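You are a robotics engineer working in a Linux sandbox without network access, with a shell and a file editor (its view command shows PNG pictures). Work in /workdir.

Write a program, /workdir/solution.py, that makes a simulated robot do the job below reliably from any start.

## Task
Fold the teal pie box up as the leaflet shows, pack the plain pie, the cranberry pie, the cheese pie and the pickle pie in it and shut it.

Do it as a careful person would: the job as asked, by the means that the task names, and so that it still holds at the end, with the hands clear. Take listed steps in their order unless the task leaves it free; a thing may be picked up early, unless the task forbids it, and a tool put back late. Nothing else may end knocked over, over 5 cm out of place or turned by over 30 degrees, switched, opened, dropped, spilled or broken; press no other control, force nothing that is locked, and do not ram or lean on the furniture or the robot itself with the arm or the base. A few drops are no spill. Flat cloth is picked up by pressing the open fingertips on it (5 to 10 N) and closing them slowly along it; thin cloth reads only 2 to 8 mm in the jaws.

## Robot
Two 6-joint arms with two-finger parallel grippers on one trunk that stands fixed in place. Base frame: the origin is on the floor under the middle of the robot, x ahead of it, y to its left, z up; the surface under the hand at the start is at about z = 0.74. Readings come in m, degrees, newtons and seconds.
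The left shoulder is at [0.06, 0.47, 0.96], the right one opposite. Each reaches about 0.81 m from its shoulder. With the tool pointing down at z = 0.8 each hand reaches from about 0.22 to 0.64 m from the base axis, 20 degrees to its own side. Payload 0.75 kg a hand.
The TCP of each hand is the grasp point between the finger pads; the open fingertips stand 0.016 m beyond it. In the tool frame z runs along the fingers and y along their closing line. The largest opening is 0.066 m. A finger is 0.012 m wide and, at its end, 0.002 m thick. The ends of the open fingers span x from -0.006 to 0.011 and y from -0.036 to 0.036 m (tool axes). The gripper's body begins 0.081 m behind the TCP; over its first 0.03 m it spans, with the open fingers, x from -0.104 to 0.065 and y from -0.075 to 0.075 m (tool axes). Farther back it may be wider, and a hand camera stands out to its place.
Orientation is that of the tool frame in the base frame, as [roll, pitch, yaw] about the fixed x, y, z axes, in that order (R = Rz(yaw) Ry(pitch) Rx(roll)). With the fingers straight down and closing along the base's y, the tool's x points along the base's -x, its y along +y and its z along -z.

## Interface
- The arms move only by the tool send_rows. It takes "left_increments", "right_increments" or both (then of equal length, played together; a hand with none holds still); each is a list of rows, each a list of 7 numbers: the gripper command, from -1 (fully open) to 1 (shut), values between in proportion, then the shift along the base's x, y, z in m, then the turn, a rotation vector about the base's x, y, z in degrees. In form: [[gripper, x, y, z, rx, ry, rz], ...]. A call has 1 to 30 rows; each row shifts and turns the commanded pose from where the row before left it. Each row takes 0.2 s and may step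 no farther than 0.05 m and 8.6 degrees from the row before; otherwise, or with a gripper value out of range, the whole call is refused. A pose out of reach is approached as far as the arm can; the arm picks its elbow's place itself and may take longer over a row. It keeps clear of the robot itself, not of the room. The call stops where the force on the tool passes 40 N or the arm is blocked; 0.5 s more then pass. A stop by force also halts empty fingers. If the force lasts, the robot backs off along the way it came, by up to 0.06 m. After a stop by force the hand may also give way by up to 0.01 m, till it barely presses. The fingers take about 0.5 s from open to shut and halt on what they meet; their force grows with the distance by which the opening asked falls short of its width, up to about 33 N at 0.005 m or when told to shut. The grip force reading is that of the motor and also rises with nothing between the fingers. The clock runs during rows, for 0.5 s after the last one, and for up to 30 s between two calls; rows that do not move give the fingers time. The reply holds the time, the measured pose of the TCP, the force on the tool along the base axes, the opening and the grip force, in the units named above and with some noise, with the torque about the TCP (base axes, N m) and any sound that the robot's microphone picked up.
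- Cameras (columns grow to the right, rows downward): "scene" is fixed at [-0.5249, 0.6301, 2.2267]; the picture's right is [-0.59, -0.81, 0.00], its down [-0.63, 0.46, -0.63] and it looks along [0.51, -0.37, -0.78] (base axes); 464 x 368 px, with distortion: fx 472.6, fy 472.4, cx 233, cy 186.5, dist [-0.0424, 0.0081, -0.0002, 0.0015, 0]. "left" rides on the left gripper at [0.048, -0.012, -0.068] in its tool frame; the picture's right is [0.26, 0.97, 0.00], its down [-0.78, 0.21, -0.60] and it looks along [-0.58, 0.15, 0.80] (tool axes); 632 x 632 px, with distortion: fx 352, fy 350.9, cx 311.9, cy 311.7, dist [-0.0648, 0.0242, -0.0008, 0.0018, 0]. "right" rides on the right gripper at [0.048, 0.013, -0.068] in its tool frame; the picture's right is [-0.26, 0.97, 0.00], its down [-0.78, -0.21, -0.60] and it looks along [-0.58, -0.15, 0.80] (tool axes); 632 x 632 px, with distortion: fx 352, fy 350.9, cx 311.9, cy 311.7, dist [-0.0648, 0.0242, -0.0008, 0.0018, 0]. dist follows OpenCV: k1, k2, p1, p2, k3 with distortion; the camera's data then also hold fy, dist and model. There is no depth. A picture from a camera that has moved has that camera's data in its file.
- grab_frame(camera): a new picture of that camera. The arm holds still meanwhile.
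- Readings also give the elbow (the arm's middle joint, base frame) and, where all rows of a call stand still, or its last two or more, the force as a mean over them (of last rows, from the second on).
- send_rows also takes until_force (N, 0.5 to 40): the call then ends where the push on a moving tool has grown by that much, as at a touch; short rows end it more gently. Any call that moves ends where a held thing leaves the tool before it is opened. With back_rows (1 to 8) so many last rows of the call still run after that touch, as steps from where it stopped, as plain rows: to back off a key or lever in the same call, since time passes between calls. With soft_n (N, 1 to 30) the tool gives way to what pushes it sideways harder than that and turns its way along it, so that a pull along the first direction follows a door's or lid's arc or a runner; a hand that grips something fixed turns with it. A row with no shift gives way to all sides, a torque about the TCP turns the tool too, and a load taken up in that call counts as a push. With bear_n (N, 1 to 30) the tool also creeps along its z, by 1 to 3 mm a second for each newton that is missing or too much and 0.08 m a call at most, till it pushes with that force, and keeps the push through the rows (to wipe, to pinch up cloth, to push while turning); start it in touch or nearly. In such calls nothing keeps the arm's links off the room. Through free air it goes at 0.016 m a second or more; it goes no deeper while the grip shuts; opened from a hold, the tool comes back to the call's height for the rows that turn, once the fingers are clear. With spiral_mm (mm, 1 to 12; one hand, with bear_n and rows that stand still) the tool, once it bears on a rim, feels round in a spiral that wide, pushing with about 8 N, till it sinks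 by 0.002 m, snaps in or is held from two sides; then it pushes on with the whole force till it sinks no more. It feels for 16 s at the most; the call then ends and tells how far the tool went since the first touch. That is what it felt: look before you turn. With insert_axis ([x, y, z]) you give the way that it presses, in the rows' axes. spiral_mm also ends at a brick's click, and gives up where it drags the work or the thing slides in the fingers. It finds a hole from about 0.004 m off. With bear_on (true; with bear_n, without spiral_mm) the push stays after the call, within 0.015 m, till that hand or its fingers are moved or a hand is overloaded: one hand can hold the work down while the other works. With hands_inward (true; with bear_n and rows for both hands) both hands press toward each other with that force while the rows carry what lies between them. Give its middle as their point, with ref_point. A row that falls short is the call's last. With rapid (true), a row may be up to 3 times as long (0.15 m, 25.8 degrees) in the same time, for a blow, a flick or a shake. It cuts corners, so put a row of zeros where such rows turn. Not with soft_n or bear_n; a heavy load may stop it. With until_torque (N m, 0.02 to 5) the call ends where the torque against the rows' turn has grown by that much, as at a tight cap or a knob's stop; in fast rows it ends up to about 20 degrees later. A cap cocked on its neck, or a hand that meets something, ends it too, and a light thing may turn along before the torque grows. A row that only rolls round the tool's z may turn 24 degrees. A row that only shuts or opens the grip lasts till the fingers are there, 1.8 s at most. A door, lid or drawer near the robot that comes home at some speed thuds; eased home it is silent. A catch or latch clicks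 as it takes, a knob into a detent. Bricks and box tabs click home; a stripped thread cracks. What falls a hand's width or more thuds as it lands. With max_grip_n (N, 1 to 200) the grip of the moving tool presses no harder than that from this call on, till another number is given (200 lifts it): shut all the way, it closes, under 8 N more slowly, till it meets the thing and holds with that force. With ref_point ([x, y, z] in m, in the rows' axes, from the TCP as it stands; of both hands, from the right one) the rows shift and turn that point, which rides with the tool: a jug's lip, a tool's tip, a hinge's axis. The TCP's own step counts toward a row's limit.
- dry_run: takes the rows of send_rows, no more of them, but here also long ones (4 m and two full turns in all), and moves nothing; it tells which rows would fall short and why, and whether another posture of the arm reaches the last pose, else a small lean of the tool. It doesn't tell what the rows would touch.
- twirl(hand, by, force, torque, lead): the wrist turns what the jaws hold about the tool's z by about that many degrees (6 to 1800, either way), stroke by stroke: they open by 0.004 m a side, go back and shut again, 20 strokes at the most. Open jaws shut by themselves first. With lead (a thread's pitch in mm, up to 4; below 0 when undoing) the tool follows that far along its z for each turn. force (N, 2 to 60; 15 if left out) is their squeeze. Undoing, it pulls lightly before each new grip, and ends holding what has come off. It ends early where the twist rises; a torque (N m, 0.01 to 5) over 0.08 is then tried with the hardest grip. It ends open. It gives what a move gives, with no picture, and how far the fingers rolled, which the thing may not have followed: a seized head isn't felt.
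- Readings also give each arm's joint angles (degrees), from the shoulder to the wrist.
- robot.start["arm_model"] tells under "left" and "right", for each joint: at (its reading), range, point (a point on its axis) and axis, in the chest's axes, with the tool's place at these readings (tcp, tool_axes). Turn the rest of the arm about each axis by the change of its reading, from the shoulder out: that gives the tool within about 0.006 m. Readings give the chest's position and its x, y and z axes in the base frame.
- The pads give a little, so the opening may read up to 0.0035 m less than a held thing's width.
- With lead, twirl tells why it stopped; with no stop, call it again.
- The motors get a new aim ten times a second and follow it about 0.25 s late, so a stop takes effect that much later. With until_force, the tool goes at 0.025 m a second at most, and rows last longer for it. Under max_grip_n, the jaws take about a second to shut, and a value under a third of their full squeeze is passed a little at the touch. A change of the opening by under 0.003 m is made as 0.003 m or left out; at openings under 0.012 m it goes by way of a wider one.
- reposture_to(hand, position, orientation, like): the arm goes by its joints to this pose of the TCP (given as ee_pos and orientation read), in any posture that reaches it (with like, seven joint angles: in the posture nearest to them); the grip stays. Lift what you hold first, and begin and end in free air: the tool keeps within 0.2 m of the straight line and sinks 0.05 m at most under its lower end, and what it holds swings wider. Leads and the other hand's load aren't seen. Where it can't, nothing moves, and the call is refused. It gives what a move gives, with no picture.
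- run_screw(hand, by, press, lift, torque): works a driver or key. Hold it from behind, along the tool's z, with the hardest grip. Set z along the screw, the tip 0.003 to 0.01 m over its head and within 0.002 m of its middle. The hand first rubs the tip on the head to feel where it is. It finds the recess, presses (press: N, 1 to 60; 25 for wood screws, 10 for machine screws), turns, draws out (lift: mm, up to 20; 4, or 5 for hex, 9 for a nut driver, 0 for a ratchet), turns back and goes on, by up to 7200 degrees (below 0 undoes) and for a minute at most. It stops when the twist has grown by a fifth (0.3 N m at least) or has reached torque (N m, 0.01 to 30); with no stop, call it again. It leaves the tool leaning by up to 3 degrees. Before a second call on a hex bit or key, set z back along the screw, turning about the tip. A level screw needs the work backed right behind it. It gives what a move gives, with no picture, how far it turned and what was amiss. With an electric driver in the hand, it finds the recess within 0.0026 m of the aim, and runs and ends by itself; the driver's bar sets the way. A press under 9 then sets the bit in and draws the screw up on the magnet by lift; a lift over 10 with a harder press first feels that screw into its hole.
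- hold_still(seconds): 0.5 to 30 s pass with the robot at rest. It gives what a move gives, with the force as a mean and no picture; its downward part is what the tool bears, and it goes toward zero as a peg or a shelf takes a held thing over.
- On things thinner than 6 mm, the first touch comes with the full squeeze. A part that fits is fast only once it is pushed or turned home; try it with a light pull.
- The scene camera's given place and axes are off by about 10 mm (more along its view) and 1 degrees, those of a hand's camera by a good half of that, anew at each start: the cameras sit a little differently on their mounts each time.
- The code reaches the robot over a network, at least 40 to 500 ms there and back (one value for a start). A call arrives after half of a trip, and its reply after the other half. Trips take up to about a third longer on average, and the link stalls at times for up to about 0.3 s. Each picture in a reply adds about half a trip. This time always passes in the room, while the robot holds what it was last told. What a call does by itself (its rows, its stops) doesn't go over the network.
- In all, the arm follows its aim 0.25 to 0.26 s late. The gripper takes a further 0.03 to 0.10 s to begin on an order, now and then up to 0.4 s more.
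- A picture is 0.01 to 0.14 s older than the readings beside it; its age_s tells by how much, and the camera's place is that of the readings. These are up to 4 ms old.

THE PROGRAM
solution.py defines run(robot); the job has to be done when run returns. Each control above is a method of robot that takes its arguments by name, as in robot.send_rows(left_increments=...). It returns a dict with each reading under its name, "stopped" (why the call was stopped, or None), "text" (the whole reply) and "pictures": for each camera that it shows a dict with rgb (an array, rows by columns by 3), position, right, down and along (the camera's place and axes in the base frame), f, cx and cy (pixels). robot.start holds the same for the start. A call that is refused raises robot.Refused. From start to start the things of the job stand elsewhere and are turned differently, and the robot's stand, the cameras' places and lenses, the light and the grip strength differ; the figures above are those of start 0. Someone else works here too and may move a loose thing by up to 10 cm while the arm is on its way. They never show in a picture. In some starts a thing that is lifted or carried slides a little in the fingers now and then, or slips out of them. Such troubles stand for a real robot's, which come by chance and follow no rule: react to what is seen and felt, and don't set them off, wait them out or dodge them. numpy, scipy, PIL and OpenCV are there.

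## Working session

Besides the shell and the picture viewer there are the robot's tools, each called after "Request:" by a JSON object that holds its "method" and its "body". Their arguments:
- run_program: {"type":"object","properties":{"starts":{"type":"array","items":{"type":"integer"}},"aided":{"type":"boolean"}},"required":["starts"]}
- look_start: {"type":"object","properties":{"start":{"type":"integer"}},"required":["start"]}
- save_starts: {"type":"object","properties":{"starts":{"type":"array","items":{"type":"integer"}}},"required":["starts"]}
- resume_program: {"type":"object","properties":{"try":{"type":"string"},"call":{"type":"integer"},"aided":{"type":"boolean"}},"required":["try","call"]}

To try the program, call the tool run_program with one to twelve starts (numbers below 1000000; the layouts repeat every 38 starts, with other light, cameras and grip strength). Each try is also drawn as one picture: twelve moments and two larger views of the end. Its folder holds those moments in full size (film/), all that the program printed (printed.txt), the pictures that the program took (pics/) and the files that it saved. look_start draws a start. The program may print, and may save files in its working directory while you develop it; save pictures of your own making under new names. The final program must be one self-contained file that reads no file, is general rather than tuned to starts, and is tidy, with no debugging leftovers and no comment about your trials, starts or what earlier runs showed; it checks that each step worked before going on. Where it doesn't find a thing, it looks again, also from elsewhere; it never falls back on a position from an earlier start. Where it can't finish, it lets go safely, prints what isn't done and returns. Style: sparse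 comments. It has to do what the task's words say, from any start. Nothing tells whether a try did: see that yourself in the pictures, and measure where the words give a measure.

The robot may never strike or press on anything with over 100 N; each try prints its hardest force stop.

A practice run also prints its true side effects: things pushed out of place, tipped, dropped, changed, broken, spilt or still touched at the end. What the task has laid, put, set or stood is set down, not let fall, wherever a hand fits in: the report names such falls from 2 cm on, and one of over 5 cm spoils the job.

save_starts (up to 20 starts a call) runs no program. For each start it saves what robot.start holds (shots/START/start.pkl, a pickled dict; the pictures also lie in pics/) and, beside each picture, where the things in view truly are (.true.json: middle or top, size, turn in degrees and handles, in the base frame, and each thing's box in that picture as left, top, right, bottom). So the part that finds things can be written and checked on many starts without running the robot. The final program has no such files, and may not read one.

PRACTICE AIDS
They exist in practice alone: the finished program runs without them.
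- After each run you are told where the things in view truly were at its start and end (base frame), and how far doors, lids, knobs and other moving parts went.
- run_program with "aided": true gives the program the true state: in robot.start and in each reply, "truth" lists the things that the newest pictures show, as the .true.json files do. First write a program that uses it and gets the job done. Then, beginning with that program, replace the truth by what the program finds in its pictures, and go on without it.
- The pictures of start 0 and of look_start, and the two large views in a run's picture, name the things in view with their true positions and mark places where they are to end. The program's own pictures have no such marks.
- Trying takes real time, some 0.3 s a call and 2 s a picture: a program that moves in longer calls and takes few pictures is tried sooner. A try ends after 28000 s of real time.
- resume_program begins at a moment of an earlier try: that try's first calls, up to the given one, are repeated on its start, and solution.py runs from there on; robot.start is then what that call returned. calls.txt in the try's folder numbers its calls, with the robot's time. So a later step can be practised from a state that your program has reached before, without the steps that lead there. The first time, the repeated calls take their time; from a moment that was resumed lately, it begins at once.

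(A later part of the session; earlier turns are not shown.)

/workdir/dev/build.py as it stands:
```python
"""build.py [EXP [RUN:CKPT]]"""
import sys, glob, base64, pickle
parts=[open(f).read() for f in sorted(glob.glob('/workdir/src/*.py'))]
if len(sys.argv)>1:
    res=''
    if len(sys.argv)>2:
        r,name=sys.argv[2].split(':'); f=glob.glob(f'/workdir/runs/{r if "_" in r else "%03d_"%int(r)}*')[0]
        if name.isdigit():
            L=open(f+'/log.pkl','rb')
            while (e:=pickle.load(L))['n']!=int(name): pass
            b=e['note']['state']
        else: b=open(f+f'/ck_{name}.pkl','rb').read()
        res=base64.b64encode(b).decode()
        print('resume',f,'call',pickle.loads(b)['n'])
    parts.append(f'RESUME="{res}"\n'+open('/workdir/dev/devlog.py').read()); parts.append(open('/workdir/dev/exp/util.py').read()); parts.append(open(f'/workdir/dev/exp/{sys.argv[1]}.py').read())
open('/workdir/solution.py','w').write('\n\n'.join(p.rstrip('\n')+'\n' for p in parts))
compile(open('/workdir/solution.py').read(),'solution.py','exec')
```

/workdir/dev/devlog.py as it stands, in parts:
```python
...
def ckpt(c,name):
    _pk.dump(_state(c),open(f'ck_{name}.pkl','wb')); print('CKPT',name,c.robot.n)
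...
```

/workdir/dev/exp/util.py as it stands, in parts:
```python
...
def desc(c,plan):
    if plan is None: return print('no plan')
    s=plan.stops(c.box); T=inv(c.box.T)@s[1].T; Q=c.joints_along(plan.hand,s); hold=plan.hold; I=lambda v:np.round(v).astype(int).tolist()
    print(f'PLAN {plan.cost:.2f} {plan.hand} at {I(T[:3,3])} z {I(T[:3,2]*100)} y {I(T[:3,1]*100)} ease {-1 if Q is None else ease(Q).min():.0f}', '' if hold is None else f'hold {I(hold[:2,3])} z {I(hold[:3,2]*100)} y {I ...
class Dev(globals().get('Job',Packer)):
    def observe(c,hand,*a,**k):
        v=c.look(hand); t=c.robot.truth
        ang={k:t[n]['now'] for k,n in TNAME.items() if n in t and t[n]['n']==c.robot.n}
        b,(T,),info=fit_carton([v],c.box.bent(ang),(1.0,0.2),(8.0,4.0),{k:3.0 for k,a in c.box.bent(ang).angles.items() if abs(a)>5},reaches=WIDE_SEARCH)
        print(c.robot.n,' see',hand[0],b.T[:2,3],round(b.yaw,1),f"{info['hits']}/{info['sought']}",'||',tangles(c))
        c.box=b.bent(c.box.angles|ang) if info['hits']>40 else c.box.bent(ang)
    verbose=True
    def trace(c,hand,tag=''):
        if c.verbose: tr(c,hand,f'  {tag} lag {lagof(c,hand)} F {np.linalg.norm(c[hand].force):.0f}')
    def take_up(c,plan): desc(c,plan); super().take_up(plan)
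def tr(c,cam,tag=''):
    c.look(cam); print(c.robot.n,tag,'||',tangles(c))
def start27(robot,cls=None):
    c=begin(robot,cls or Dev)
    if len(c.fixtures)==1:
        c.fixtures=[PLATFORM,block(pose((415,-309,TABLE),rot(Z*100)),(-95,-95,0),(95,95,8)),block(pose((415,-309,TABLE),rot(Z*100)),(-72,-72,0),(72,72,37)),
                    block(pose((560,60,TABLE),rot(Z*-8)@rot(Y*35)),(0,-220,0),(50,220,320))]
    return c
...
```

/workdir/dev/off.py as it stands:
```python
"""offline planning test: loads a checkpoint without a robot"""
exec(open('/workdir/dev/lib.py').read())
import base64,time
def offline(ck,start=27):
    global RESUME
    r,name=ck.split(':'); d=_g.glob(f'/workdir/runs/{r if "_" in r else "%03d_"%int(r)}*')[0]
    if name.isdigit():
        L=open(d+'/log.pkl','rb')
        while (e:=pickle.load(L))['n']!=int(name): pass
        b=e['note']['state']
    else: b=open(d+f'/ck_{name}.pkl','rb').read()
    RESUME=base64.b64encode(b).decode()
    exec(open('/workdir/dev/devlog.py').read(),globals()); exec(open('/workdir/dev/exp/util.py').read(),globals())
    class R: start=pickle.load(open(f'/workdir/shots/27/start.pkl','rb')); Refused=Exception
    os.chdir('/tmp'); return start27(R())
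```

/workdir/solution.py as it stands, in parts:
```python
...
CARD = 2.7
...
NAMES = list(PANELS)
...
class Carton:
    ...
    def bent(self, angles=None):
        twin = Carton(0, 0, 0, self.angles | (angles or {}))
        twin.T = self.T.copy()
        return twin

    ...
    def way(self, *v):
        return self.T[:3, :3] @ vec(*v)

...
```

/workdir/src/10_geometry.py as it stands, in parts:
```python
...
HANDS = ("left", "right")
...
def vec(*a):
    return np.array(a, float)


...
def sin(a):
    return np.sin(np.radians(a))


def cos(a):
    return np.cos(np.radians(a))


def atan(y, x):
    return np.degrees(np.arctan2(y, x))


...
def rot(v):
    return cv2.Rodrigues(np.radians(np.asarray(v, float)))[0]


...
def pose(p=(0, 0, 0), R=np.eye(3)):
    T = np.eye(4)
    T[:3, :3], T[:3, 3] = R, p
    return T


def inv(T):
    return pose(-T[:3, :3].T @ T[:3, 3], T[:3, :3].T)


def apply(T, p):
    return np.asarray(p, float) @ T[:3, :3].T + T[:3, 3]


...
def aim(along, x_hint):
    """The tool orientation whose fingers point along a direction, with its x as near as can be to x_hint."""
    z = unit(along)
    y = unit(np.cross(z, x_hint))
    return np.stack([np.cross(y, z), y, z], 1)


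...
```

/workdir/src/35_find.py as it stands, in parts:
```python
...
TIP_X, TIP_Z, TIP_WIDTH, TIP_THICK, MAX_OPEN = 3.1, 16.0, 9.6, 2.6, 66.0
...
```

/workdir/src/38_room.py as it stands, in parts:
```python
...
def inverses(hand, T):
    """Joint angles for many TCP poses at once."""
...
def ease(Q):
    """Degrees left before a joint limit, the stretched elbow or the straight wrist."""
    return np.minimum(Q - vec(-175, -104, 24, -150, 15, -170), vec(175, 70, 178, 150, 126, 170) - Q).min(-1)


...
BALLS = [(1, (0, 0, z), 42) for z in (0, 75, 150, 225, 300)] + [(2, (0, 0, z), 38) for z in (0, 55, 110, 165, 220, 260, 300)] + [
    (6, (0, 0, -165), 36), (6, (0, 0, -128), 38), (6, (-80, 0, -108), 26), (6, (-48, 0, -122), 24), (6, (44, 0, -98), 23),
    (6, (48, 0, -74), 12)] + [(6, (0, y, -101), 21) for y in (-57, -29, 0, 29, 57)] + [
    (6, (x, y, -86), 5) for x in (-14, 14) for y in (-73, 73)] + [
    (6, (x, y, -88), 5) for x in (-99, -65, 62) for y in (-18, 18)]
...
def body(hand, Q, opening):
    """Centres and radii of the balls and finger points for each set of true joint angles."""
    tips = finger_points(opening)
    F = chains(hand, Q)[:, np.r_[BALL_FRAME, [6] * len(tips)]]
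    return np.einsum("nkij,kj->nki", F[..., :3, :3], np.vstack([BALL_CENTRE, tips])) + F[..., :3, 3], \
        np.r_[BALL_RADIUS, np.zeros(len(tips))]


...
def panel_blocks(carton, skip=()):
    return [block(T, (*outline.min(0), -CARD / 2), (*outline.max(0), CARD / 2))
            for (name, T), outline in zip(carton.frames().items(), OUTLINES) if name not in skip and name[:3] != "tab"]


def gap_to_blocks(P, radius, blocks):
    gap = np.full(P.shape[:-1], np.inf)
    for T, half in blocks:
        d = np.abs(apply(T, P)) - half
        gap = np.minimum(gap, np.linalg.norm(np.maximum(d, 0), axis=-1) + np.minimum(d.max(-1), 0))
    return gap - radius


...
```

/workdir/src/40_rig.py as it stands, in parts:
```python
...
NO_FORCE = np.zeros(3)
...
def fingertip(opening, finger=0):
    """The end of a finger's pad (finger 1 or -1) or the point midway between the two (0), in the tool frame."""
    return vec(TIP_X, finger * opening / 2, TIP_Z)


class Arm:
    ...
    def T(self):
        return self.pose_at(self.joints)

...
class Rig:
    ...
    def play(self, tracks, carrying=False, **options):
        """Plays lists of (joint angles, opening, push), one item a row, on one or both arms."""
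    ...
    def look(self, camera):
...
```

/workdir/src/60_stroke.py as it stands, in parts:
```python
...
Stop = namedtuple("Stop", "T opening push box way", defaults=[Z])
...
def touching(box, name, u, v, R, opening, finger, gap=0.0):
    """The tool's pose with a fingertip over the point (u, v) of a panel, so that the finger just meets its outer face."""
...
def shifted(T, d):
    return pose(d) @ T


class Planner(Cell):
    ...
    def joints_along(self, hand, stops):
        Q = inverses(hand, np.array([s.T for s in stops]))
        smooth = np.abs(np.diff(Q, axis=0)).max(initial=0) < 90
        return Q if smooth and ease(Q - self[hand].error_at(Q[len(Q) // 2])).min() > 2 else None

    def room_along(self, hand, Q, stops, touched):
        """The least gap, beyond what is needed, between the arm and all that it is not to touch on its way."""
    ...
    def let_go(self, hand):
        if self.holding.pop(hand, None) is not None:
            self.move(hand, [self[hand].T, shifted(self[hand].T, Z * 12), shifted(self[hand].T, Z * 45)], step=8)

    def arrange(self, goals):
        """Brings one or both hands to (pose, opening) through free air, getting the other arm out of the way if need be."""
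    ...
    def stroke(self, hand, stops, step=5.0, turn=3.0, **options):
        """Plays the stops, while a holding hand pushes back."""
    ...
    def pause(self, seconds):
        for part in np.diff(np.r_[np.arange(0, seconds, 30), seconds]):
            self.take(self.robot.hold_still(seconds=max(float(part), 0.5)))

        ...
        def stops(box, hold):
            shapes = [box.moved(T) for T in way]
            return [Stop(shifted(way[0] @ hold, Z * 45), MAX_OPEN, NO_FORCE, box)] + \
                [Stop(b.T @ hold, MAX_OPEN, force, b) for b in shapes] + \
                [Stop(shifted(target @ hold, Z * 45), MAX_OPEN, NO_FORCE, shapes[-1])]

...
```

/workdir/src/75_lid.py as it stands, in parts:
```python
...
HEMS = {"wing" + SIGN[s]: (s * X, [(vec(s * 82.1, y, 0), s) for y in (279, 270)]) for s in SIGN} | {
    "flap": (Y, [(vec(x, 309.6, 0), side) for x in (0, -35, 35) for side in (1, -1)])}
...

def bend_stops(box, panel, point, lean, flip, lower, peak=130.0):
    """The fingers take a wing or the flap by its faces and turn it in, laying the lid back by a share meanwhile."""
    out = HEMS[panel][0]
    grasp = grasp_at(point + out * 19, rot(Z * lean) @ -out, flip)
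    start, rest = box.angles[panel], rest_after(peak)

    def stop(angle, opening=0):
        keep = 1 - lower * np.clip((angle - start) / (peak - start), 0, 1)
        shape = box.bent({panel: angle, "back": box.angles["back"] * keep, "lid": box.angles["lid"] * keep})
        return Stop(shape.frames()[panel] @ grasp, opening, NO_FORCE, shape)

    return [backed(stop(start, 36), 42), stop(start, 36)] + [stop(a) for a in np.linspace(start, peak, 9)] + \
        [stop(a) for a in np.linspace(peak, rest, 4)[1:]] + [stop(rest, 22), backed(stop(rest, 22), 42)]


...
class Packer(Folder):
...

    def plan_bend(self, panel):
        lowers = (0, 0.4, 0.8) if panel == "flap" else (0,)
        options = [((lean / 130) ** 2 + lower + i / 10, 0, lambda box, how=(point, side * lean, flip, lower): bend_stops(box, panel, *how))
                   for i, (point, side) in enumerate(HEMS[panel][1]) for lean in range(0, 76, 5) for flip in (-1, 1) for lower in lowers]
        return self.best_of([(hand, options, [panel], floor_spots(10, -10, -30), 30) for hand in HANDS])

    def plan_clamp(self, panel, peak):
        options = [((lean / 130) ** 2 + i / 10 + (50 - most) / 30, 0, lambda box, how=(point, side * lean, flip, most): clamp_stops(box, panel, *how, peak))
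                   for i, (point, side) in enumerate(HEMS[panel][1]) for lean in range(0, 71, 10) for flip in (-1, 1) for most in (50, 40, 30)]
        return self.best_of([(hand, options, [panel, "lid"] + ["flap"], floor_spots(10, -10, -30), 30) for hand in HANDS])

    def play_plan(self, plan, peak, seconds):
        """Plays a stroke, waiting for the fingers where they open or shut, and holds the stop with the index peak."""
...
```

```bash
cd /workdir && cat src/40_rig.py src/50_survey.py
```

```text
# ---------------------------------------------------------------- the arms

FRICTION, LOAD_FRICTION = vec(0.15, 0.21, 0.26, 0.2, 0.17, 0.18), vec(0, 0.08, 0.065, 0, 0, 0)
SAG = vec(0, 0.146, 0.143, 0.6, 0.4, 0)
STIFFNESS = vec(1.05, 6.0, 4.5, 0.8, 1.4, 0.4)  # N m a degree
NO_FORCE = np.zeros(3)
ROUND = np.array([(cos(a), sin(a), 0) for a in range(0, 360, 30)])
MASSES = ((1, vec(20, 0, 200), 0.8), (2, vec(0, 0, 120), 0.4), (3, vec(0, 0, 60), 0.4), (4, vec(0, 0, 50), 0.2),
          (5, vec(-10, 0, -10), 0.6))
ARM_SD = np.r_[1.0, 1.0, 1.0, 2.5, 2.5, 2.5, 0.12, 0.2, 0.4, 0.4]


def gravity_torque(hand, q):
    """What the arm's weight puts on joints 2 to 5, in N m."""
    frames = chain(hand, q)
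    torque = np.zeros(6)
    for link, centre, mass in MASSES:
        p = apply(frames[link], centre)
        for j in range(1, link + 1):
            r, axis = p - frames[j][:3, 3], frames[j][:3, :3] @ JOINT_AXES[j]
            torque[j] += mass * 9.81e-3 * (r[0] * axis[1] - r[1] * axis[0])
    return torque[1:5]


def lead(hand, q, lean):
    """How far the command has to be ahead of the joints, given the way (-1 to 1) each one last moved."""
    load = np.r_[0, gravity_torque(hand, q), 0]
    return lean * (FRICTION + LOAD_FRICTION * np.abs(load)) - SAG * load


def joint_error(errors, torque):
    return errors[:6] + np.r_[0, errors[6:] * torque, 0]


def strain_of(hand, q, point, push):
    """How far the joints yield when a point of the tool gives a push."""
    lever = forward(hand, q)[:3, :3] @ point
    return jacobian(hand, q).T @ np.r_[push, np.cross(lever, push)] / 1000 / STIFFNESS


def fingertip(opening, finger=0):
    """The end of a finger's pad (finger 1 or -1) or the point midway between the two (0), in the tool frame."""
    return vec(TIP_X, finger * opening / 2, TIP_Z)


class Arm:
    """One arm: its readings, its command and what is known of its errors. Poses are true ones unless called read."""

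    def __init__(self, hand, reply):
        self.hand = hand
        self.errors, self.mount, self.finger = np.zeros(10), NOMINAL_MOUNT[hand], 0
        self.update(reply)
        self.aimed, self.lean, self.strain, self.grip, self.push = self.joints, np.zeros(6), np.zeros(6), MAX_OPEN, NO_FORCE
        self.command = self.joints + 0.75 * lead(hand, self.joints, 0)

    def update(self, reply):
        h = self.hand
        self.read = pose(np.asarray(reply[h + "_ee_pos"]) * 1000,
                         Rotation.from_euler("xyz", reply[h + "_orientation"], degrees=True).as_matrix())
        self.joints = inverse(h, self.read, np.delete(reply[h + "_joint angles"], 2) * JOINT_SIGN[h])
        self.opening = reply[h + "_grip_width"] * 1000
        self.force = np.asarray(reply[h + "_force"], float)

    def error_at(self, q):
        return joint_error(self.errors, gravity_torque(self.hand, q))

    def pose_at(self, q):
        return forward(self.hand, q + self.error_at(q))

    def joints_for(self, T, near=None):
        q = inverse(self.hand, T, near)
        return q - self.error_at(q)

    @property
    def T(self):
        return self.pose_at(self.joints)

    @property
    def goal(self):
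        return self.pose_at(self.aimed)

    def tip(self, finger=0):
        return apply(self.T, fingertip(self.opening, finger))

    @property
    def lag(self):
        """How far the working fingertip is short of where it was sent."""
        return apply(self.goal - self.T, fingertip(self.grip, self.finger))

    def cover(self, view, own):
        """Marks what this arm hides in a picture."""
        for finger in (-1, 1):
            view.hide(apply(self.T, finger_points(self.opening, (finger,))), 5 if own else 9)
        if not own:
            centres, radii = body(self.hand, self.joints + self.error_at(self.joints), self.opening)
            for centre, radius in zip(centres[0, :len(BALLS)], radii):
                view.hide(centre + (radius + 4) * ROUND @ view.T[:3, :3].T, 3)

    def give(self, way):
        """How many mm the fingertip yields in a direction for each newton along it."""
        strain = strain_of(self.hand, self.joints, fingertip(self.grip, self.finger), way)
        return 1000 * np.radians(strain @ (strain * STIFFNESS))

    def row(self, q, grip, push):
        """The next row towards joint angles q, leading each joint by its friction, its sag and the push it is to give."""
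        strain = strain_of(self.hand, q, fingertip(grip, self.finger), push)
        self.lean = np.clip(self.lean + (q - self.aimed + 0.25 * (strain - self.strain)) / 0.06, -1, 1)
        A = forward(self.hand, self.command)
        self.aimed, self.grip, self.push, self.strain = q, grip, push, strain
        self.command = q + lead(self.hand, q, self.lean) + strain
        B = forward(self.hand, self.command)
        return [float(v) for v in (np.clip(1 - 2 * grip / MAX_OPEN, -1, 1), *(B[:3, 3] - A[:3, 3]) / 1000,
                                   *rotvec(B[:3, :3] @ A[:3, :3].T))]

    def recount(self):
        """In free air: takes what is believed of the command from where the joints came to rest."""
        self.aimed, self.strain = self.joints, np.zeros(6)
        self.command = self.joints + lead(self.hand, self.joints, self.lean)


class Rig:
    """Both arms and the cameras."""

    def __init__(self, robot):
        self.robot = robot
        self.arms = {h: Arm(h, robot.start) for h in HANDS}
        self.heard = ""

    def __getitem__(self, hand):
        return self.arms[hand]

    def take(self, reply):
        for arm in self.arms.values():
            arm.update(reply)
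        self.heard += " ".join(line for line in reply["text"].splitlines() if "sound" in line or "heard" in line)
        if reply["stopped"]:
            for arm in self.arms.values():
                arm.lean, arm.push = np.zeros(6), NO_FORCE
                arm.recount()
        return reply["stopped"]

    def play(self, tracks, carrying=False, **options):
        """Plays lists of (joint angles, opening, push), one item a row, on one or both arms."""
        for hand, arm in self.arms.items():
            if hand not in tracks and arm.lean.any() and not arm.push.any():
                arm.lean = np.zeros(6)
                tracks = tracks | {hand: [(arm.aimed, arm.grip, NO_FORCE)]}
        count = max(map(len, tracks.values()))
        tracks = {h: t + t[-1:] * (count - len(t)) for h, t in tracks.items()}
        done = 0
        while done < count:
            rows, items = {h + "_increments": [] for h in tracks}, []
            while done < count and len(items) < 28:
                steps = [vec(*self[h].row(*t[done])) for h, t in tracks.items()]
                parts = min(int(max(max(np.linalg.norm(r[1:4]) / 0.04, np.linalg.norm(r[4:]) / 8) for r in steps)) + 1, 3)
                for listed, r in zip(rows.values(), steps):
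                    listed += [np.r_[r[0], r[1:] / parts].tolist()] * parts
                items, done = items + [done] * parts, done + 1
            stopped = self.take(self.robot.send_rows(**rows, **options))
            if stopped and (carrying or "left the tool" not in stopped):
                raise Stopped(stopped)
            row = re.search(r"row (\d+)", stopped or "")
            if row:
                done = items[min(max(int(row[1]) - 1, 1), len(items) - 1)] + (len(set(items)) == 1)

    def track(self, hand, stops, grip=None, step=6.0, turn=3.0, start=None):
        """Rows along straight lines through the stops, each a pose or a pose and a push (N)."""
        arm = self[hand]
        grip = arm.grip if grip is None else grip
        q, _, F = start or (arm.aimed, grip, arm.push)
        A, track = arm.pose_at(q) @ pose(Z * TIP_Z), []
        for stop in stops:
            B, G = stop if isinstance(stop, tuple) else (stop, NO_FORCE)
            B = B @ pose(Z * TIP_Z)
            count = int(np.ceil(max(np.linalg.norm((B - A)[:3, 3]) / step, np.linalg.norm(rotvec(B @ inv(A))) / turn,
                                    np.linalg.norm(G - F) / 5, 1e-3)))
            for t in np.arange(1, count + 1) / count:
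                q = arm.joints_for(blend(A, B, t) @ pose(-Z * TIP_Z), q)
                track.append((q, grip, F + (G - F) * t))
            A, F = B, G
        return track

    def swing(self, hand, stations, grip=None, step=4.0):
        """Rows along straight lines in joint space."""
        arm = self[hand]
        grip = arm.grip if grip is None else grip
        a, track = arm.aimed, []
        for b in stations:
            far = np.linalg.norm(forward(hand, b)[:3, 3] - forward(hand, a)[:3, 3])
            turn = np.linalg.norm(rotvec(forward(hand, b) @ inv(forward(hand, a))))
            count = int(np.ceil(max(np.abs((b - a) * [1.3, 1.3, 1, 0.7, 0.8, 0.7]).max(), far / 7, turn * 0.7, 1e-3) / step))
            track += [(a + (b - a) * k / count, grip, NO_FORCE) for k in range(1, count + 1)]
            a = b
        before = track[-2][0] if len(track) > 1 else arm.aimed
        return track[:-1] + [(before + (a - before) * t, grip, NO_FORCE) for t in (0.6, 0.9, 1)]

    def move(self, hand, poses, grip=None, step=6.0, turn=3.0, **options):
        self.play({hand: self.track(hand, poses, grip, step, turn)}, **options)

    def grip(self, hand, opening, rows=2, **options):
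        self.play({hand: [(self[hand].aimed, opening, self[hand].push)] * rows}, **options)

    def look(self, camera):
        view = View(self.robot.grab_frame(camera=camera)["pictures"][camera])
        if camera in HANDS:
            view.T = self[camera].T @ self[camera].mount
        for arm in self.arms.values():
            arm.cover(view, arm.hand == camera)
        return view


def solve_arms(sightings, mounts, carton):
    """Joint errors, camera mounts and the blank's place that best explain the sightings (hand, joints, pose, covariance)."""
    floor = np.diag(vec(0.4, 0.4, 0.4, 0.07, 0.07, 0.07) ** 2)
    torques = [gravity_torque(h, q) for h, q, _, _ in sightings]
    roots = [np.linalg.cholesky(np.linalg.inv(cov + floor)).T for _, _, _, cov in sightings]

    def parts(x):
        arms = {h: (x[16 * i:16 * i + 10], x[16 * i + 10:16 * i + 16]) for i, h in enumerate(HANDS)}
        return arms, pose(carton.T[:3, 3] + [x[32], x[33], 0], rot(Z * x[34]) @ carton.T[:3, :3])

    def misses(x):
        arms, B = parts(x)
        out = []
        for (h, q, relative, _), torque, root in zip(sightings, torques, roots):
            seen, told = B @ relative, forward(h, q + joint_error(arms[h][0], torque)) @ mounted(h, arms[h][1])
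            out.append(root @ np.r_[seen[:3, 3] - told[:3, 3], rotvec(seen[:3, :3] @ told[:3, :3].T)])
        priors = [np.r_[arms[h][0] / ARM_SD, np.linalg.cholesky(mounts[h][1]).T @ (arms[h][1] - mounts[h][0])] for h in HANDS]
        return np.concatenate(out + priors + [x[32:] / 100])

    x = np.r_[np.zeros(10), mounts["left"][0], np.zeros(10), mounts["right"][0], 0, 0, 0]
    n = 6 * len(sightings)
    for attempt in range(6):
        r = misses(x)
        J = np.stack([(misses(x + 1e-3 * e) - r) / 1e-3 for e in np.eye(len(x))], 1)
        w = np.ones(len(r))
        if attempt > 1:
            w[:n] = np.repeat(1 / (1 + (r[:n].reshape(-1, 6) ** 2).sum(1) / 30), 6)
        x -= np.linalg.solve(J.T @ (J * w[:, None]), J.T @ (w * r))
    arms, B = parts(x)
    return arms, Carton(B[0, 3], B[1, 3], atan(B[1, 0], B[0, 0])), np.linalg.norm(misses(x)[:n].reshape(-1, 6), axis=1)
# ---------------------------------------------------------------- getting about

PARK = vec(0, -25, 108, 0, 80, 0)


class Cell(Rig):
    """The arms and what they know of the room."""

    def __init__(self, robot):
        super().__init__(robot)
        self.random = np.random.default_rng(0)
        self.box, self.fixtures = None, [PLATFORM]

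    def other(self, hand):
        return HANDS[hand == "left"]

    def clearance(self, hand, Q, opening=None, blocks=None, partner=None, table=True):
        """For each set of joint readings, the least gap to the room, the carton and the other arm."""
        arm, mate = self[hand], self[self.other(hand)]
        Q = np.atleast_2d(Q)
        P, radius = body(hand, Q + arm.error_at(Q[len(Q) // 2]), arm.grip if opening is None else opening)
        blocks = self.fixtures + panel_blocks(self.box) if blocks is None else blocks
        q = mate.aimed if partner is None else partner
        others, other_radius = body(mate.hand, q + mate.error_at(q), mate.grip)
        gap = np.minimum(gap_to_blocks(P[:, 2:], radius[2:], blocks), P[:, 2:, 2] - radius[2:] - table * TABLE).min(1)
        return np.minimum(gap, gap_between(P, radius, others[0], other_radius).min(1) - 15)

    def route(self, hand, goal, margin=25.0):
        """Stations in joint space that lead to the goal in free air."""
        start = self[hand].aimed
        ends = self.clearance(hand, [start, goal])
        tcp = chains(hand, [start, goal])[:, 6, :3, 3]

        def free(a, b):
            Q = np.linspace(a, b, int(np.abs(b - a).max() / 1.5) + 3)
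            away = np.linalg.norm(chains(hand, Q)[:, 6, None, :3, 3] - tcp, axis=-1)
            need = np.minimum(margin, (ends - 2 + 0.15 * away).min(1))
            return all((self.clearance(hand, Q[k::3]) >= need[k::3]).all() for k in range(3))

        if free(start, goal):
            return [goal]
        arm = self[hand]
        trees = [[(start, [start])], [(goal, [goal])]]
        for attempt in range(400):
            grown, rest = trees[attempt % 2], trees[1 - attempt % 2]
            q, path = grown[self.random.integers(len(grown))]
            lift = self.random.normal([0, 0, 50], [20, 20, 30] if attempt < 40 else 50)
            if attempt < 12 or self.random.random() < 0.6:
                new = arm.joints_for(pose(lift) @ arm.pose_at(q) @ pose(-Z * self.random.uniform(0, 60)), q)
            else:
                new = q + (PARK - q) * self.random.random(6) * 0.6
            if joint_margin(new) < min(1, joint_margin(q)) or not free(q, new):
                continue
            grown.append((new, path + [new]))
            for q, tail in sorted(rest, key=lambda node: np.abs(node[0] - new).max())[:2]:
                if free(new, q):
                    path = (path + [new] + tail[::-1])[::-1 if attempt % 2 else 1]
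                    stations, i = [], 0
                    while i < len(path) - 1:
                        i = next((j for j in range(len(path) - 1, i + 1, -1) if free(path[i], path[j])), i + 1)
                        stations.append(path[i])
                    return stations
        raise Trouble(f"no free way for the {hand} arm")

    def go(self, hand, goal, grip=None, margin=25.0):
        arm = self[hand]
        self.play({hand: self.swing(hand, self.route(hand, goal, margin), grip)})
        for _ in range(3):
            if np.linalg.norm(arm.lag) < 2.5:
                break
            arm.recount()
            self.play({hand: self.swing(hand, [goal])})

    def park(self, hand):
        self.go(hand, PARK)

    def viewpoints(self, hand, count):
        """Joint angles from which the hand's camera sees the blank, chosen to tell the most about the arm's errors."""
        arm, options = self[hand], []
        outward = atan(*(self.box.T[:3, 3] - SHOULDER[hand])[1::-1])
        for _ in range(4000):
            spin = self.random.uniform(-180, 180)
            R = aim(slant(outward + self.random.normal(0, 70), self.random.uniform(0, 55)), vec(cos(spin), sin(spin), 0))
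            sight = R @ unit(vec(-0.3, 0, 0.95))
            target = self.box.at(self.random.uniform(-50, 50), self.random.uniform(-90, 130), 0)
            T = pose(target - sight * self.random.uniform(190, 330) - R @ arm.mount[:3, 3], R)
            q = inverse(hand, T)
            if sight[2] < -0.6 and joint_margin(q) > 8 and abs(q[5]) < 140 and abs(q[3]) < 80 and q[4] > 20:
                options.append(q)
            if len(options) >= 150:
                break
        options = np.array(options).reshape(-1, 6)
        options = list(options[self.clearance(hand, options, partner=PARK) > 55])
        effects = []
        for q in options:
            J = np.radians(jacobian(hand, q)) / vec(1, 1, 1, 0.004, 0.004, 0.004)[:, None]
            effects.append(np.c_[J, J[:, 1:5] * gravity_torque(hand, q)])
        cov, chosen = np.diag(ARM_SD ** 2), []
        for _ in range(count):
            gains = [cov @ E.T @ np.linalg.solve(E @ cov @ E.T + np.eye(6), E @ cov) for E in effects]
            spread = sum(E[:3].T @ E[:3] for E in effects)
            best = int(np.argmax([np.trace(G @ spread) * all(q is not p for p in chosen) for G, q in zip(gains, options)]))
            cov = cov - gains[best]
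            chosen.append(options[best])
        tour = [arm.aimed]
        while chosen:
            tour.append(chosen.pop(int(np.argmin([np.abs(q - tour[-1]).max() for q in chosen]))))
        return tour[1:]

    def survey(self):
        """Finds the blank and, from pictures of it, the errors of both arms."""
        first = {name: View(picture) for name, picture in self.robot.start["pictures"].items()}
        guess = blank_guesses(sum(table_map(v) for v in first.values()), np.arange(-180, 180, 4.0), 1)[0]
        self.box = Carton(*guess[1:])
        self.fixtures = [PLATFORM, block(np.eye(4), (500, -700, 0), (900, 700, 1000))]
        sightings, mounts = [], {}
        for hand in HANDS:
            views = [first[hand]]
            for q in self.viewpoints(hand, 6):
                self.go(hand, q, margin=45)
                views.append(self.look(hand))
                seen = sight_blank(views[-1], self.box.yaw + np.arange(-12, 13, 4.0))
                if seen:
                    relative, carton, info = seen
                    sightings.append((hand, self[hand].joints, relative, info["cov"][-6:, -6:]))
            mounts[hand] = fit_mount(hand, views)
            self.go(hand, PARK, margin=45)
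        arms, self.box, misses = solve_arms(sightings, mounts, self.box)
        for hand, (errors, mount) in arms.items():
            self[hand].errors, self[hand].mount = errors, mounted(hand, mount)
        self.fixtures = [PLATFORM]
        return misses
```

```bash
cd /workdir && cat > /tmp/t1.py <<'EOF'
exec(open('/workdir/dev/off.py').read())
c=offline('52:cwing-')
print(c.box.angles, c.box.T[:3,3], c.holding.keys())
panel='wing+'
for hand in HANDS:
  for i,(point,side) in enumerate(HEMS[panel][1]):
    for lean in range(0,76,5):
      for flip in (-1,1):
        S=bend_stops(c.box,panel,point,side*lean,flip,0)
        Q=c.joints_along(hand,S)
        if Q is None: continue
        print(hand,i,lean,flip,round(ease(Q).min()),round(c.room_along(hand,Q,S,[panel]),1))
EOF
python3 /tmp/t1.py
```

```text
{'front': 89.4, 'ridge': 80.6, 'inner': 98.4, 'back': 43.4, 'lid': 15.8, 'flap': -0.0, 'side+': 88.6, 'fear+': 89.6, 'bear+': 84.8, 'wing+': 0.0, 'side-': 88.6, 'fear-': 89.7, 'bear-': 84.8, 'wing-': 95.5} [399.9  53.6 740. ] dict_keys(['right'])
left 0 65 -1 18 -0.6
left 0 70 -1 26 -3.7
left 0 75 -1 32 -4.3
left 1 65 -1 18 -0.6
left 1 70 -1 26 -3.7
left 1 75 -1 31 -4.3
```

```bash
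cd /workdir && cat > /tmp/t1.py <<'EOF'
exec(open('/workdir/dev/off.py').read())
c=offline('52:cwing-')
panel='wing+'
def why(c,hand,S,touched):
    Q=c.joints_along(hand,S); n=len(BALLS)-2
    for q,stop in zip(Q,S):
        P,r=body(hand,q,stop.opening); P,r=P[0,2:],r[2:]
        names=[k for k in NAMES if k[:3]!='tab']
        G=np.array([gap_to_blocks(P[:n],r[:n],[b]) for b in panel_blocks(stop.box)]); i,j=np.unravel_index(G.argmin(),G.shape)
        print(round(stop.box.angles[panel]),'fix',round(gap_to_blocks(P,r,c.fixtures).min()),'panel',round(G.min()),names[i],BALLS[j+2],'fing',round(gap_to_blocks(P[n:],0,panel_blocks(stop.box,touched)).min()),q)
point,side=HEMS[panel][1][0]
for lean in (65,75):
    why(c,'left',bend_stops(c.box,panel,point,side*lean,-1,0),[panel])
EOF
python3 /tmp/t1.py
```

```text
0 fix 77 panel 69 flap (6, (48, 0, -74), 12) fing 38 [-10.6  50.4  41.7 -33.7 108.2  -7.4]
0 fix 65 panel 28 flap (6, (48, 0, -74), 12) fing 22 [-12.9  47.3  53.9 -33.2  99.3  -4.2]
0 fix 65 panel 28 flap (6, (48, 0, -74), 12) fing 15 [-12.9  47.3  53.9 -33.2  99.3  -4.2]
16 fix 73 panel 27 flap (6, (48, 0, -74), 12) fing 14 [-15.7  47.   51.3 -27.4 100.2   7.8]
32 fix 93 panel 27 flap (6, (48, 0, -74), 12) fing 14 [-18.6  44.8  52.6 -21.5  98.2  20.6]
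49 fix 121 panel 27 flap (6, (48, 0, -74), 12) fing 14 [-21.4  40.8  57.5 -16.   93.3  33.7]
65 fix 139 panel 26 flap (6, (48, 0, -74), 12) fing 13 [-23.9  35.8  64.7 -11.2  86.1  46.4]
81 fix 157 panel 25 flap (6, (48, 0, -74), 12) fing 13 [-26.2  30.2  73.4  -7.2  77.3  58.9]
98 fix 174 panel 25 flap (6, (48, 0, -74), 12) fing 13 [-27.9  24.6  82.7  -4.2  67.2  71.4]
114 fix 177 panel 24 flap (6, (48, 0, -74), 12) fing 11 [-28.8  19.3  92.1  -2.6  56.4  84.7]
130 fix 180 panel 16 flap (6, (-14, -73, -86), 5) fing 2 [-28.8  14.6 101.   -3.1  45.4  99.9]
111 fix 177 panel 24 flap (6, (48, 0, -74), 12) fing 11 [-28.7  20.1  90.5  -2.8  58.3  82.3]
92 fix 171 panel 25 flap (6, (48, 0, -74), 12) fing 13 [-27.4  26.5  79.6  -5.1  70.7  67.1]
73 fix 147 panel 26 flap (6, (48, 0, -74), 12) fing 13 [-25.1  33.1  68.9  -9.1  82.   52.6]
73 fix 147 panel 26 flap (6, (48, 0, -74), 12) fing 16 [-25.1  33.1  68.9  -9.1  82.   52.6]
73 fix 167 panel 67 flap (6, (48, 0, -74), 12) fing 33 [-24.4  32.3  62.2  -9.   89.4  52.2]
0 fix 106 panel 61 flap (6, (48, 0, -74), 12) fing 32 [-10.5  37.8  62.4 -32.   91.5  -2.7]
0 fix 88 panel 20 flap (6, (48, 0, -74), 12) fing 22 [-12.9  38.1  68.6 -32.6  84.7  -1.2]
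0 fix 88 panel 20 flap (6, (48, 0, -74), 12) fing 14 [-12.9  38.1  68.6 -32.6  84.7  -1.2]
16 fix 93 panel 20 flap (6, (48, 0, -74), 12) fing 14 [-15.   37.7  67.2 -28.8  84.9  11.5]
32 fix 112 panel 20 flap (6, (48, 0, -74), 12) fing 14 [-17.1  36.1  67.9 -25.1  83.4  24.6]
49 fix 137 panel 20 flap (6, (48, 0, -74), 12) fing 13 [-19.1  33.6  70.6 -21.7  80.2  38. ]
65 fix 147 panel 20 flap (6, (48, 0, -74), 12) fing 13 [-20.9  30.4  75.  -18.8  75.6  51.8]
81 fix 161 panel 20 flap (6, (48, 0, -74), 12) fing 13 [-22.4  26.7  80.5 -16.7  69.8  66. ]
98 fix 173 panel 20 flap (6, (48, 0, -74), 12) fing 13 [-23.5  22.9  86.7 -15.7  63.3  80.9]
114 fix 177 panel 20 flap (6, (48, 0, -74), 12) fing 3 [-23.9  19.3  93.1 -15.9  56.3  97. ]
130 fix 180 panel 20 flap (6, (48, 0, -74), 12) fing -1 [-23.6  16.1  99.2 -18.1  49.5 114.9]
111 fix 176 panel 20 flap (6, (48, 0, -74), 12) fing 5 [-23.9  19.9  92.  -15.8  57.5  94.1]
92 fix 170 panel 20 flap (6, (48, 0, -74), 12) fing 13 [-23.2  24.2  84.6 -15.9  65.6  75.8]
73 fix 153 panel 20 flap (6, (48, 0, -74), 12) fing 13 [-21.7  28.6  77.6 -17.7  72.9  58.7]
73 fix 153 panel 20 flap (6, (48, 0, -74), 12) fing 16 [-21.7  28.6  77.6 -17.7  72.9  58.7]
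73 fix 174 panel 61 flap (6, (48, 0, -74), 12) fing 26 [-20.3  26.5  73.2 -17.2  79.5  58.1]
```

```bash
cd /workdir
python3 - <<'EOF'
import re
s=open('/workdir/src/75_lid.py').read()
s=s.replace("def bend_stops(box, panel, point, lean, flip, lower, peak=130.0):","def bend_stops(box, panel, point, lean, flip, lower, peak):")
s=s.replace("def plan_bend(self, panel):","def plan_bend(self, panel, peak):").replace("bend_stops(box, panel, *how))","bend_stops(box, panel, *how, peak))")
open('/workdir/src/75_lid.py','w').write(s)
open('/workdir/src/80_close.py','w').write('''# ---------------------------------------------------------------- shutting the lid

LID_AJAR = 68.0


def fork(end, tilt, yaw, flip):
    """A tool orientation in the box frame that points at the rear (end 1) or front (-1) with one finger over the other, and the lower finger."""
    R = rot(Z * yaw) @ aim(vec(0, -end * sin(tilt), -cos(tilt)), flip * X)
    return R, -end * flip


def rear_stops(box, u, yaw, flip):
    """The lower finger sets the back wall upright; then the hand turns about it, and the upper finger brings the lid over."""
    def stop(tilt, y, force, back=90.0, z=36.0):
        R, low = fork(1, tilt, yaw * tilt / 70, flip)
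        T = pose(vec(u, y, z) - R @ fingertip(MAX_OPEN, low), R)
        tip = apply(T, fingertip(MAX_OPEN + 2 * TIP_THICK, -low)) - vec(0, 91.5 + 44.9 * cos(back), CARD / 2 + 44.9 * sin(back))
        shape = box.bent({"back": back, "lid": max(atan(tip[2], tip[1]) + 1 - back, box.angles["lid"])})
        return Stop(box.T @ T, MAX_OPEN, box.way(0, -force, 0) - Z * 3 * cos(tilt) * (force > 0), shape, -box.way(*Y))

    back, lid = box.angles["back"], box.angles["lid"]
    far = 132 + 44.9 * cos(back) + (100 - 44.9 * sin(back)) / np.tan(np.radians(np.clip(back + lid, 40, 89)))
    return [stop(68, far, 0, back)] + [stop(68, y, f, b) for y, f, b in zip(np.linspace(far - 18, 93, 5), (0, 1, 2, 4, 7), np.linspace(back, 90, 5))] + \\
        [stop(tilt, 93, force) for tilt, force in ((60, 8), (52, 8), (44, 7), (37, 5), (31, 3))]


def fence_stops(box, u, yaw, flip):
    """The shut fingers stand against the front wall."""
    R = box.T[:3, :3] @ fork(-1, 46, yaw, flip)[0]
    T = touching(box, "front", u, -124, R, 0, 0)
    return [Stop(shifted(T, box.way(0, -25, 30)), 0, NO_FORCE, box), Stop(shifted(T, box.way(0, -6, 0)), 0, NO_FORCE, box), Stop(T, 0, NO_FORCE, box)]


def tuck_stops(box, u, yaw, flip, reach=21.0, most=107.0):
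    """One finger on the lid and one on the flap lead the flap in behind the front wall; then the upper one presses the lid home."""
    start, lid = box.angles["flap"], box.angles["lid"]

    def stop(lid, flap, force=0.0, gap=0.0):
        shape = box.bent({"lid": lid, "flap": flap})
        R, low = fork(-1, 40 + 0.3 * (90 - lid), yaw, flip)
        opening = 36.0
        R = box.T[:3, :3] @ R
        T = pose(shape.point("flap", u, 309.6 + reach, -CARD / 2) - R @ fingertip(opening, low), R)
        return Stop(T @ pose(-Z * gap), opening, box.way(0, force, 0), shape, box.way(*Y))

    def press(lid, tilt, opening, force):
        shape = box.bent({"lid": lid, "flap": 90})
        R, low = fork(-1, tilt, yaw * tilt / 43, flip)
        R = box.T[:3, :3] @ R
        return Stop(pose(shape.point("lid", u, 281, -CARD / 2) - R @ fingertip(opening, -low), R), opening, -Z * force, shape, -Z)

    last = press(91, 12, 62, 6)
    return [stop(lid, start, 0, 45), stop(lid, start, 0, 8)] + [stop(lid, a, 7 * (a - start) / (most - start)) for a in np.linspace(start, most, 5)] + \\
        [stop(a, most, 7) for a in np.linspace(lid, 81, 4)[1:]] + \\
        [press(81.5, 28, 46, 2), press(82, 16, 58, 2), press(86, 12, 62, 4), last, last._replace(T=shifted(last.T, Z * 50), push=NO_FORCE)]


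class Closer(Packer):
    def duet(self, stops, step=5.0, turn=3.0):
        """Plays equally long lists of stops on both hands in step."""
        tracks = {hand: [] for hand in stops}
        for both in zip(*stops.values()):
            parts = [self.track(hand, [(stop.T, stop.push)], stop.opening, step, turn, track[-1] if track else None)
                     for (hand, track), stop in zip(tracks.items(), both)]
            count = max(map(len, parts))
            for track, part in zip(tracks.values(), parts):
                track += [part[(k * len(part)) // count] for k in range(count)]
        self.play(tracks)
''')
EOF
cat > /tmp/t1.py <<'EOF'
exec(open('/workdir/dev/off.py').read())
c=offline('52:cwing-')
c.box=c.box.bent({'wing+':95,'flap':57})
B=inv(c.box.T)
for flip in (1,-1):
    print('flip',flip)
    for nm,hand,S,touched in (('rear','left',rear_stops(c.box,0,0,flip),['lid','back']),('fence','right',fence_stops(c.box,0,0,flip),['front','ridge','inner','fear+','fear-']),('tuck','right',tuck_stops(c.box.bent({'back':90,'lid':68}),0,0,flip),['lid','flap'])):
        Q=inverses(hand,np.array([s.T for s in S]))
        print(nm,ease(Q).min().round(),Q[0],Q[-1])
        for q,s in zip(Q,S):
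            if flip==1: print('  ',apply(B@s.T,fingertip(s.opening,1))[1:],apply(B@s.T,fingertip(s.opening,-1))[1:],[round(s.box.angles[k]) for k in ('back','lid','flap')],round(c.room_along(hand,[q],[s],touched)))
EOF
python3 /tmp/t1.py
```

```text
flip 1
rear -8.0 [  -3.8   37.1  119.9  -83.4   68.8 -114.8] [ -35.2   30.4  104.2  -46.3   36.2 -178.1]
   [181.1  97.2] [205.8  36. ] [43, 16, 57] 26
   [163.1  97.2] [187.8  36. ] [43, 18, 57] 26
   [139.4  97.2] [164.1  36. ] [55, 17, 57] 26
   [115.7  97.2] [140.4  36. ] [67, 19, 57] 26
   [92.  97.2] [116.7  36. ] [78, 23, 57] 26
   [68.3 97.2] [93. 36.] [90, 25, 57] 24
   [60.  93.2] [93. 36.] [90, 35, 57] 24
   [52.4 88. ] [93. 36.] [90, 44, 57] 23
   [45.5 81.8] [93. 36.] [90, 53, 57] 23
   [40.3 75.7] [93. 36.] [90, 61, 57] 22
   [36.4 70. ] [93. 36.] [90, 67, 57] 22
fence 16.0 [ 36.9  33.4 105.   77.1  35.5 154.2] [ 39.5  39.6 100.4  80.9  33.5 151.9]
   [-120.1   63.7] [-120.1   63.7] [43, 16, 57] 52
   [-101.1   33.7] [-101.1   33.7] [43, 16, 57] 28
   [-95.1  33.7] [-95.1  33.7] [43, 16, 57] 27
tuck -4.0 [ 38.1  24.4 101.6  63.1  39.1 173.2] [  49.8   40.2   71.6    8.8   59.2 -132.9]
   [-119.8  131.1] [-95.  157.3] [90, 68, 57] 84
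   [-92.9 105.7] [-68.1 131.8] [90, 68, 57] 53
   [-87.1 100.2] [-62.3 126.3] [90, 68, 57] 46
   [-84.3  96.6] [-59.5 122.7] [90, 68, 70] 43
   [-80.8  93.6] [-56.  119.8] [90, 68, 82] 40
   [-76.7  91.5] [-52.  117.7] [90, 68, 94] 38
   [-72.3  90.3] [-47.5 116.5] [90, 68, 107] 38
   [-75.1  77.8] [-49.8 103.4] [90, 72, 107] 25
   [-77.   65.1] [-51.1  90.2] [90, 77, 107] 13
   [-78.   52.4] [-51.5  76.8] [90, 81, 107] 1
   [-91.9  47.4] [-51.3  69. ] [90, 82, 90] -3
   [-107.3   51.7] [-51.5  67.7] [90, 82, 90] 12
   [-113.3   44.8] [-52.7  57.7] [90, 86, 90] 17
   [-113.7   32.2] [-53.1  45.1] [90, 91, 90] 17
   [-113.7   82.2] [-53.1  95.1] [90, 91, 90] 38
flip -1
rear 22.0 [ -3.8  37.6 118.5 -83.   68.9  64.2] [-34.8  31.1 102.8 -45.7  36.9   1.5]
fence 19.0 [ 36.4  34.  103.8  75.9  36.  -24.9] [ 39.   40.1  99.2  79.6  34.  -26.9]
tuck 18.0 [ 37.6  25.1 100.3  62.4  39.8  -6.4] [49.3 41.  70.1  8.8 59.9 46.6]
```

```bash
cd /workdir && sed -i 's/press(81.5, 28, 46, 2), press(82, 16, 58, 2)/press(81.5, 22, 42, 2), press(82, 14, 58, 2)/' src/80_close.py && sed -i "s/globals().get('Job',Packer)/globals().get('Job',Closer)/" dev/exp/util.py && cat > dev/exp/e2.py <<'EOF'
def tips(c,h): return ' '.join(str(apply(inv(c.box.T),c[h].tip(f))[1:]) for f in (1,-1))
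def close(c):
    A,B='left','right'
    c.let_go(A); c.let_go(B)
    R,F=rear_stops(c.box,0,0,-1),fence_stops(c.box,0,0,-1)
    c.arrange({B:(F[0].T,0),A:(R[0].T,MAX_OPEN)})
    c[A].finger=1; c[B].finger=0
    c.observe(B)
    R,F=rear_stops(c.box,0,0,-1),fence_stops(c.box,0,0,-1)
    c.stroke(B,F[1:])
    for s in R:
        c.duet({A:[s],B:[F[-1]._replace(push=-s.push*[1,1,0]*0.8)]}); c.look(A); tr(c,B,f"{tips(c,A)} | {tips(c,B)}")
    c.box=R[-1].box
    c.duet({A:[R[-1]._replace(push=R[-1].push*[.4,.4,1])]*2,B:[F[1],F[0]]})
    c.observe(B); c.look('scene'); ckpt(c,'ajar')
    tuck(c,R[-1])
def tuck(c,r):
    A,B='left','right'
    S=tuck_stops(c.box,0,0,-1); c[B].finger=-1
    c.stroke(B,[S[0]._replace(T=shifted(S[0].T,c.box.way(0,-20,-50))),S[0]]); c.observe(B)
    S=tuck_stops(c.box,0,0,-1)
    for s in S[:-1]:
        c.duet({A:[r._replace(push=r.push*[.3,.3,1]-s.push*[1,1,0])],B:[s]}); c.look(A); tr(c,B,f"{tips(c,A)} | {tips(c,B)}")
    c.stroke(A,[r._replace(T=shifted(r.T,c.box.way(0,10,5)),push=NO_FORCE),r._replace(T=shifted(r.T,c.box.way(0,40,60)),push=NO_FORCE)])
    c.look(A); tr(c,B,'left off'); c.pause(20); c.stroke(B,S[-1:]); c.look(A); tr(c,B,'off'); c.pause(30); c.look(A); c.look('scene'); tr(c,B,'later')
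def run(robot):
    c=start27(robot)
    c.play_plan(c.plan_bend('wing+',124),-6,3); ckpt(c,'bwing+')
    c.play_plan(c.plan_clamp('wing+',162),-3,10); ckpt(c,'cwing+')
    c.play_plan(c.plan_bend('flap',106),-6,3); ckpt(c,'bflap')
    close(c)
EOF
cat > /tmp/t1.py <<'EOF'
exec(open('/workdir/dev/off.py').read())
c=offline('52:cwing-')
desc(c,c.plan_bend('wing+',124)); c.box=c.box.bent({'wing+':69}); desc(c,c.plan_clamp('wing+',162)); c.box=c.box.bent({'wing+':96}); desc(c,c.plan_bend('flap',106))
EOF
python3 /tmp/t1.py; python3 dev/build.py e2 52:cwing-
```

```text
PLAN 0.83 left at [111, 204, 166] z [-42, -46, -78] y [0, 86, -51] ease 18 hold [-1, 5] z [11, 39, -91] y [97, -26]
PLAN 0.58 left at [88, 200, 164] z [-32, -77, -55] y [-77, 55, -33] ease 17 hold [-1, 5] z [11, 39, -91] y [97, -26]
PLAN 0.63 left at [-38, 231, 211] z [34, -48, -81] y [0, 86, -51] ease 15 hold [-1, 5] z [11, 39, -91] y [97, -26]
resume /workdir/runs/052_start27 call 539
```

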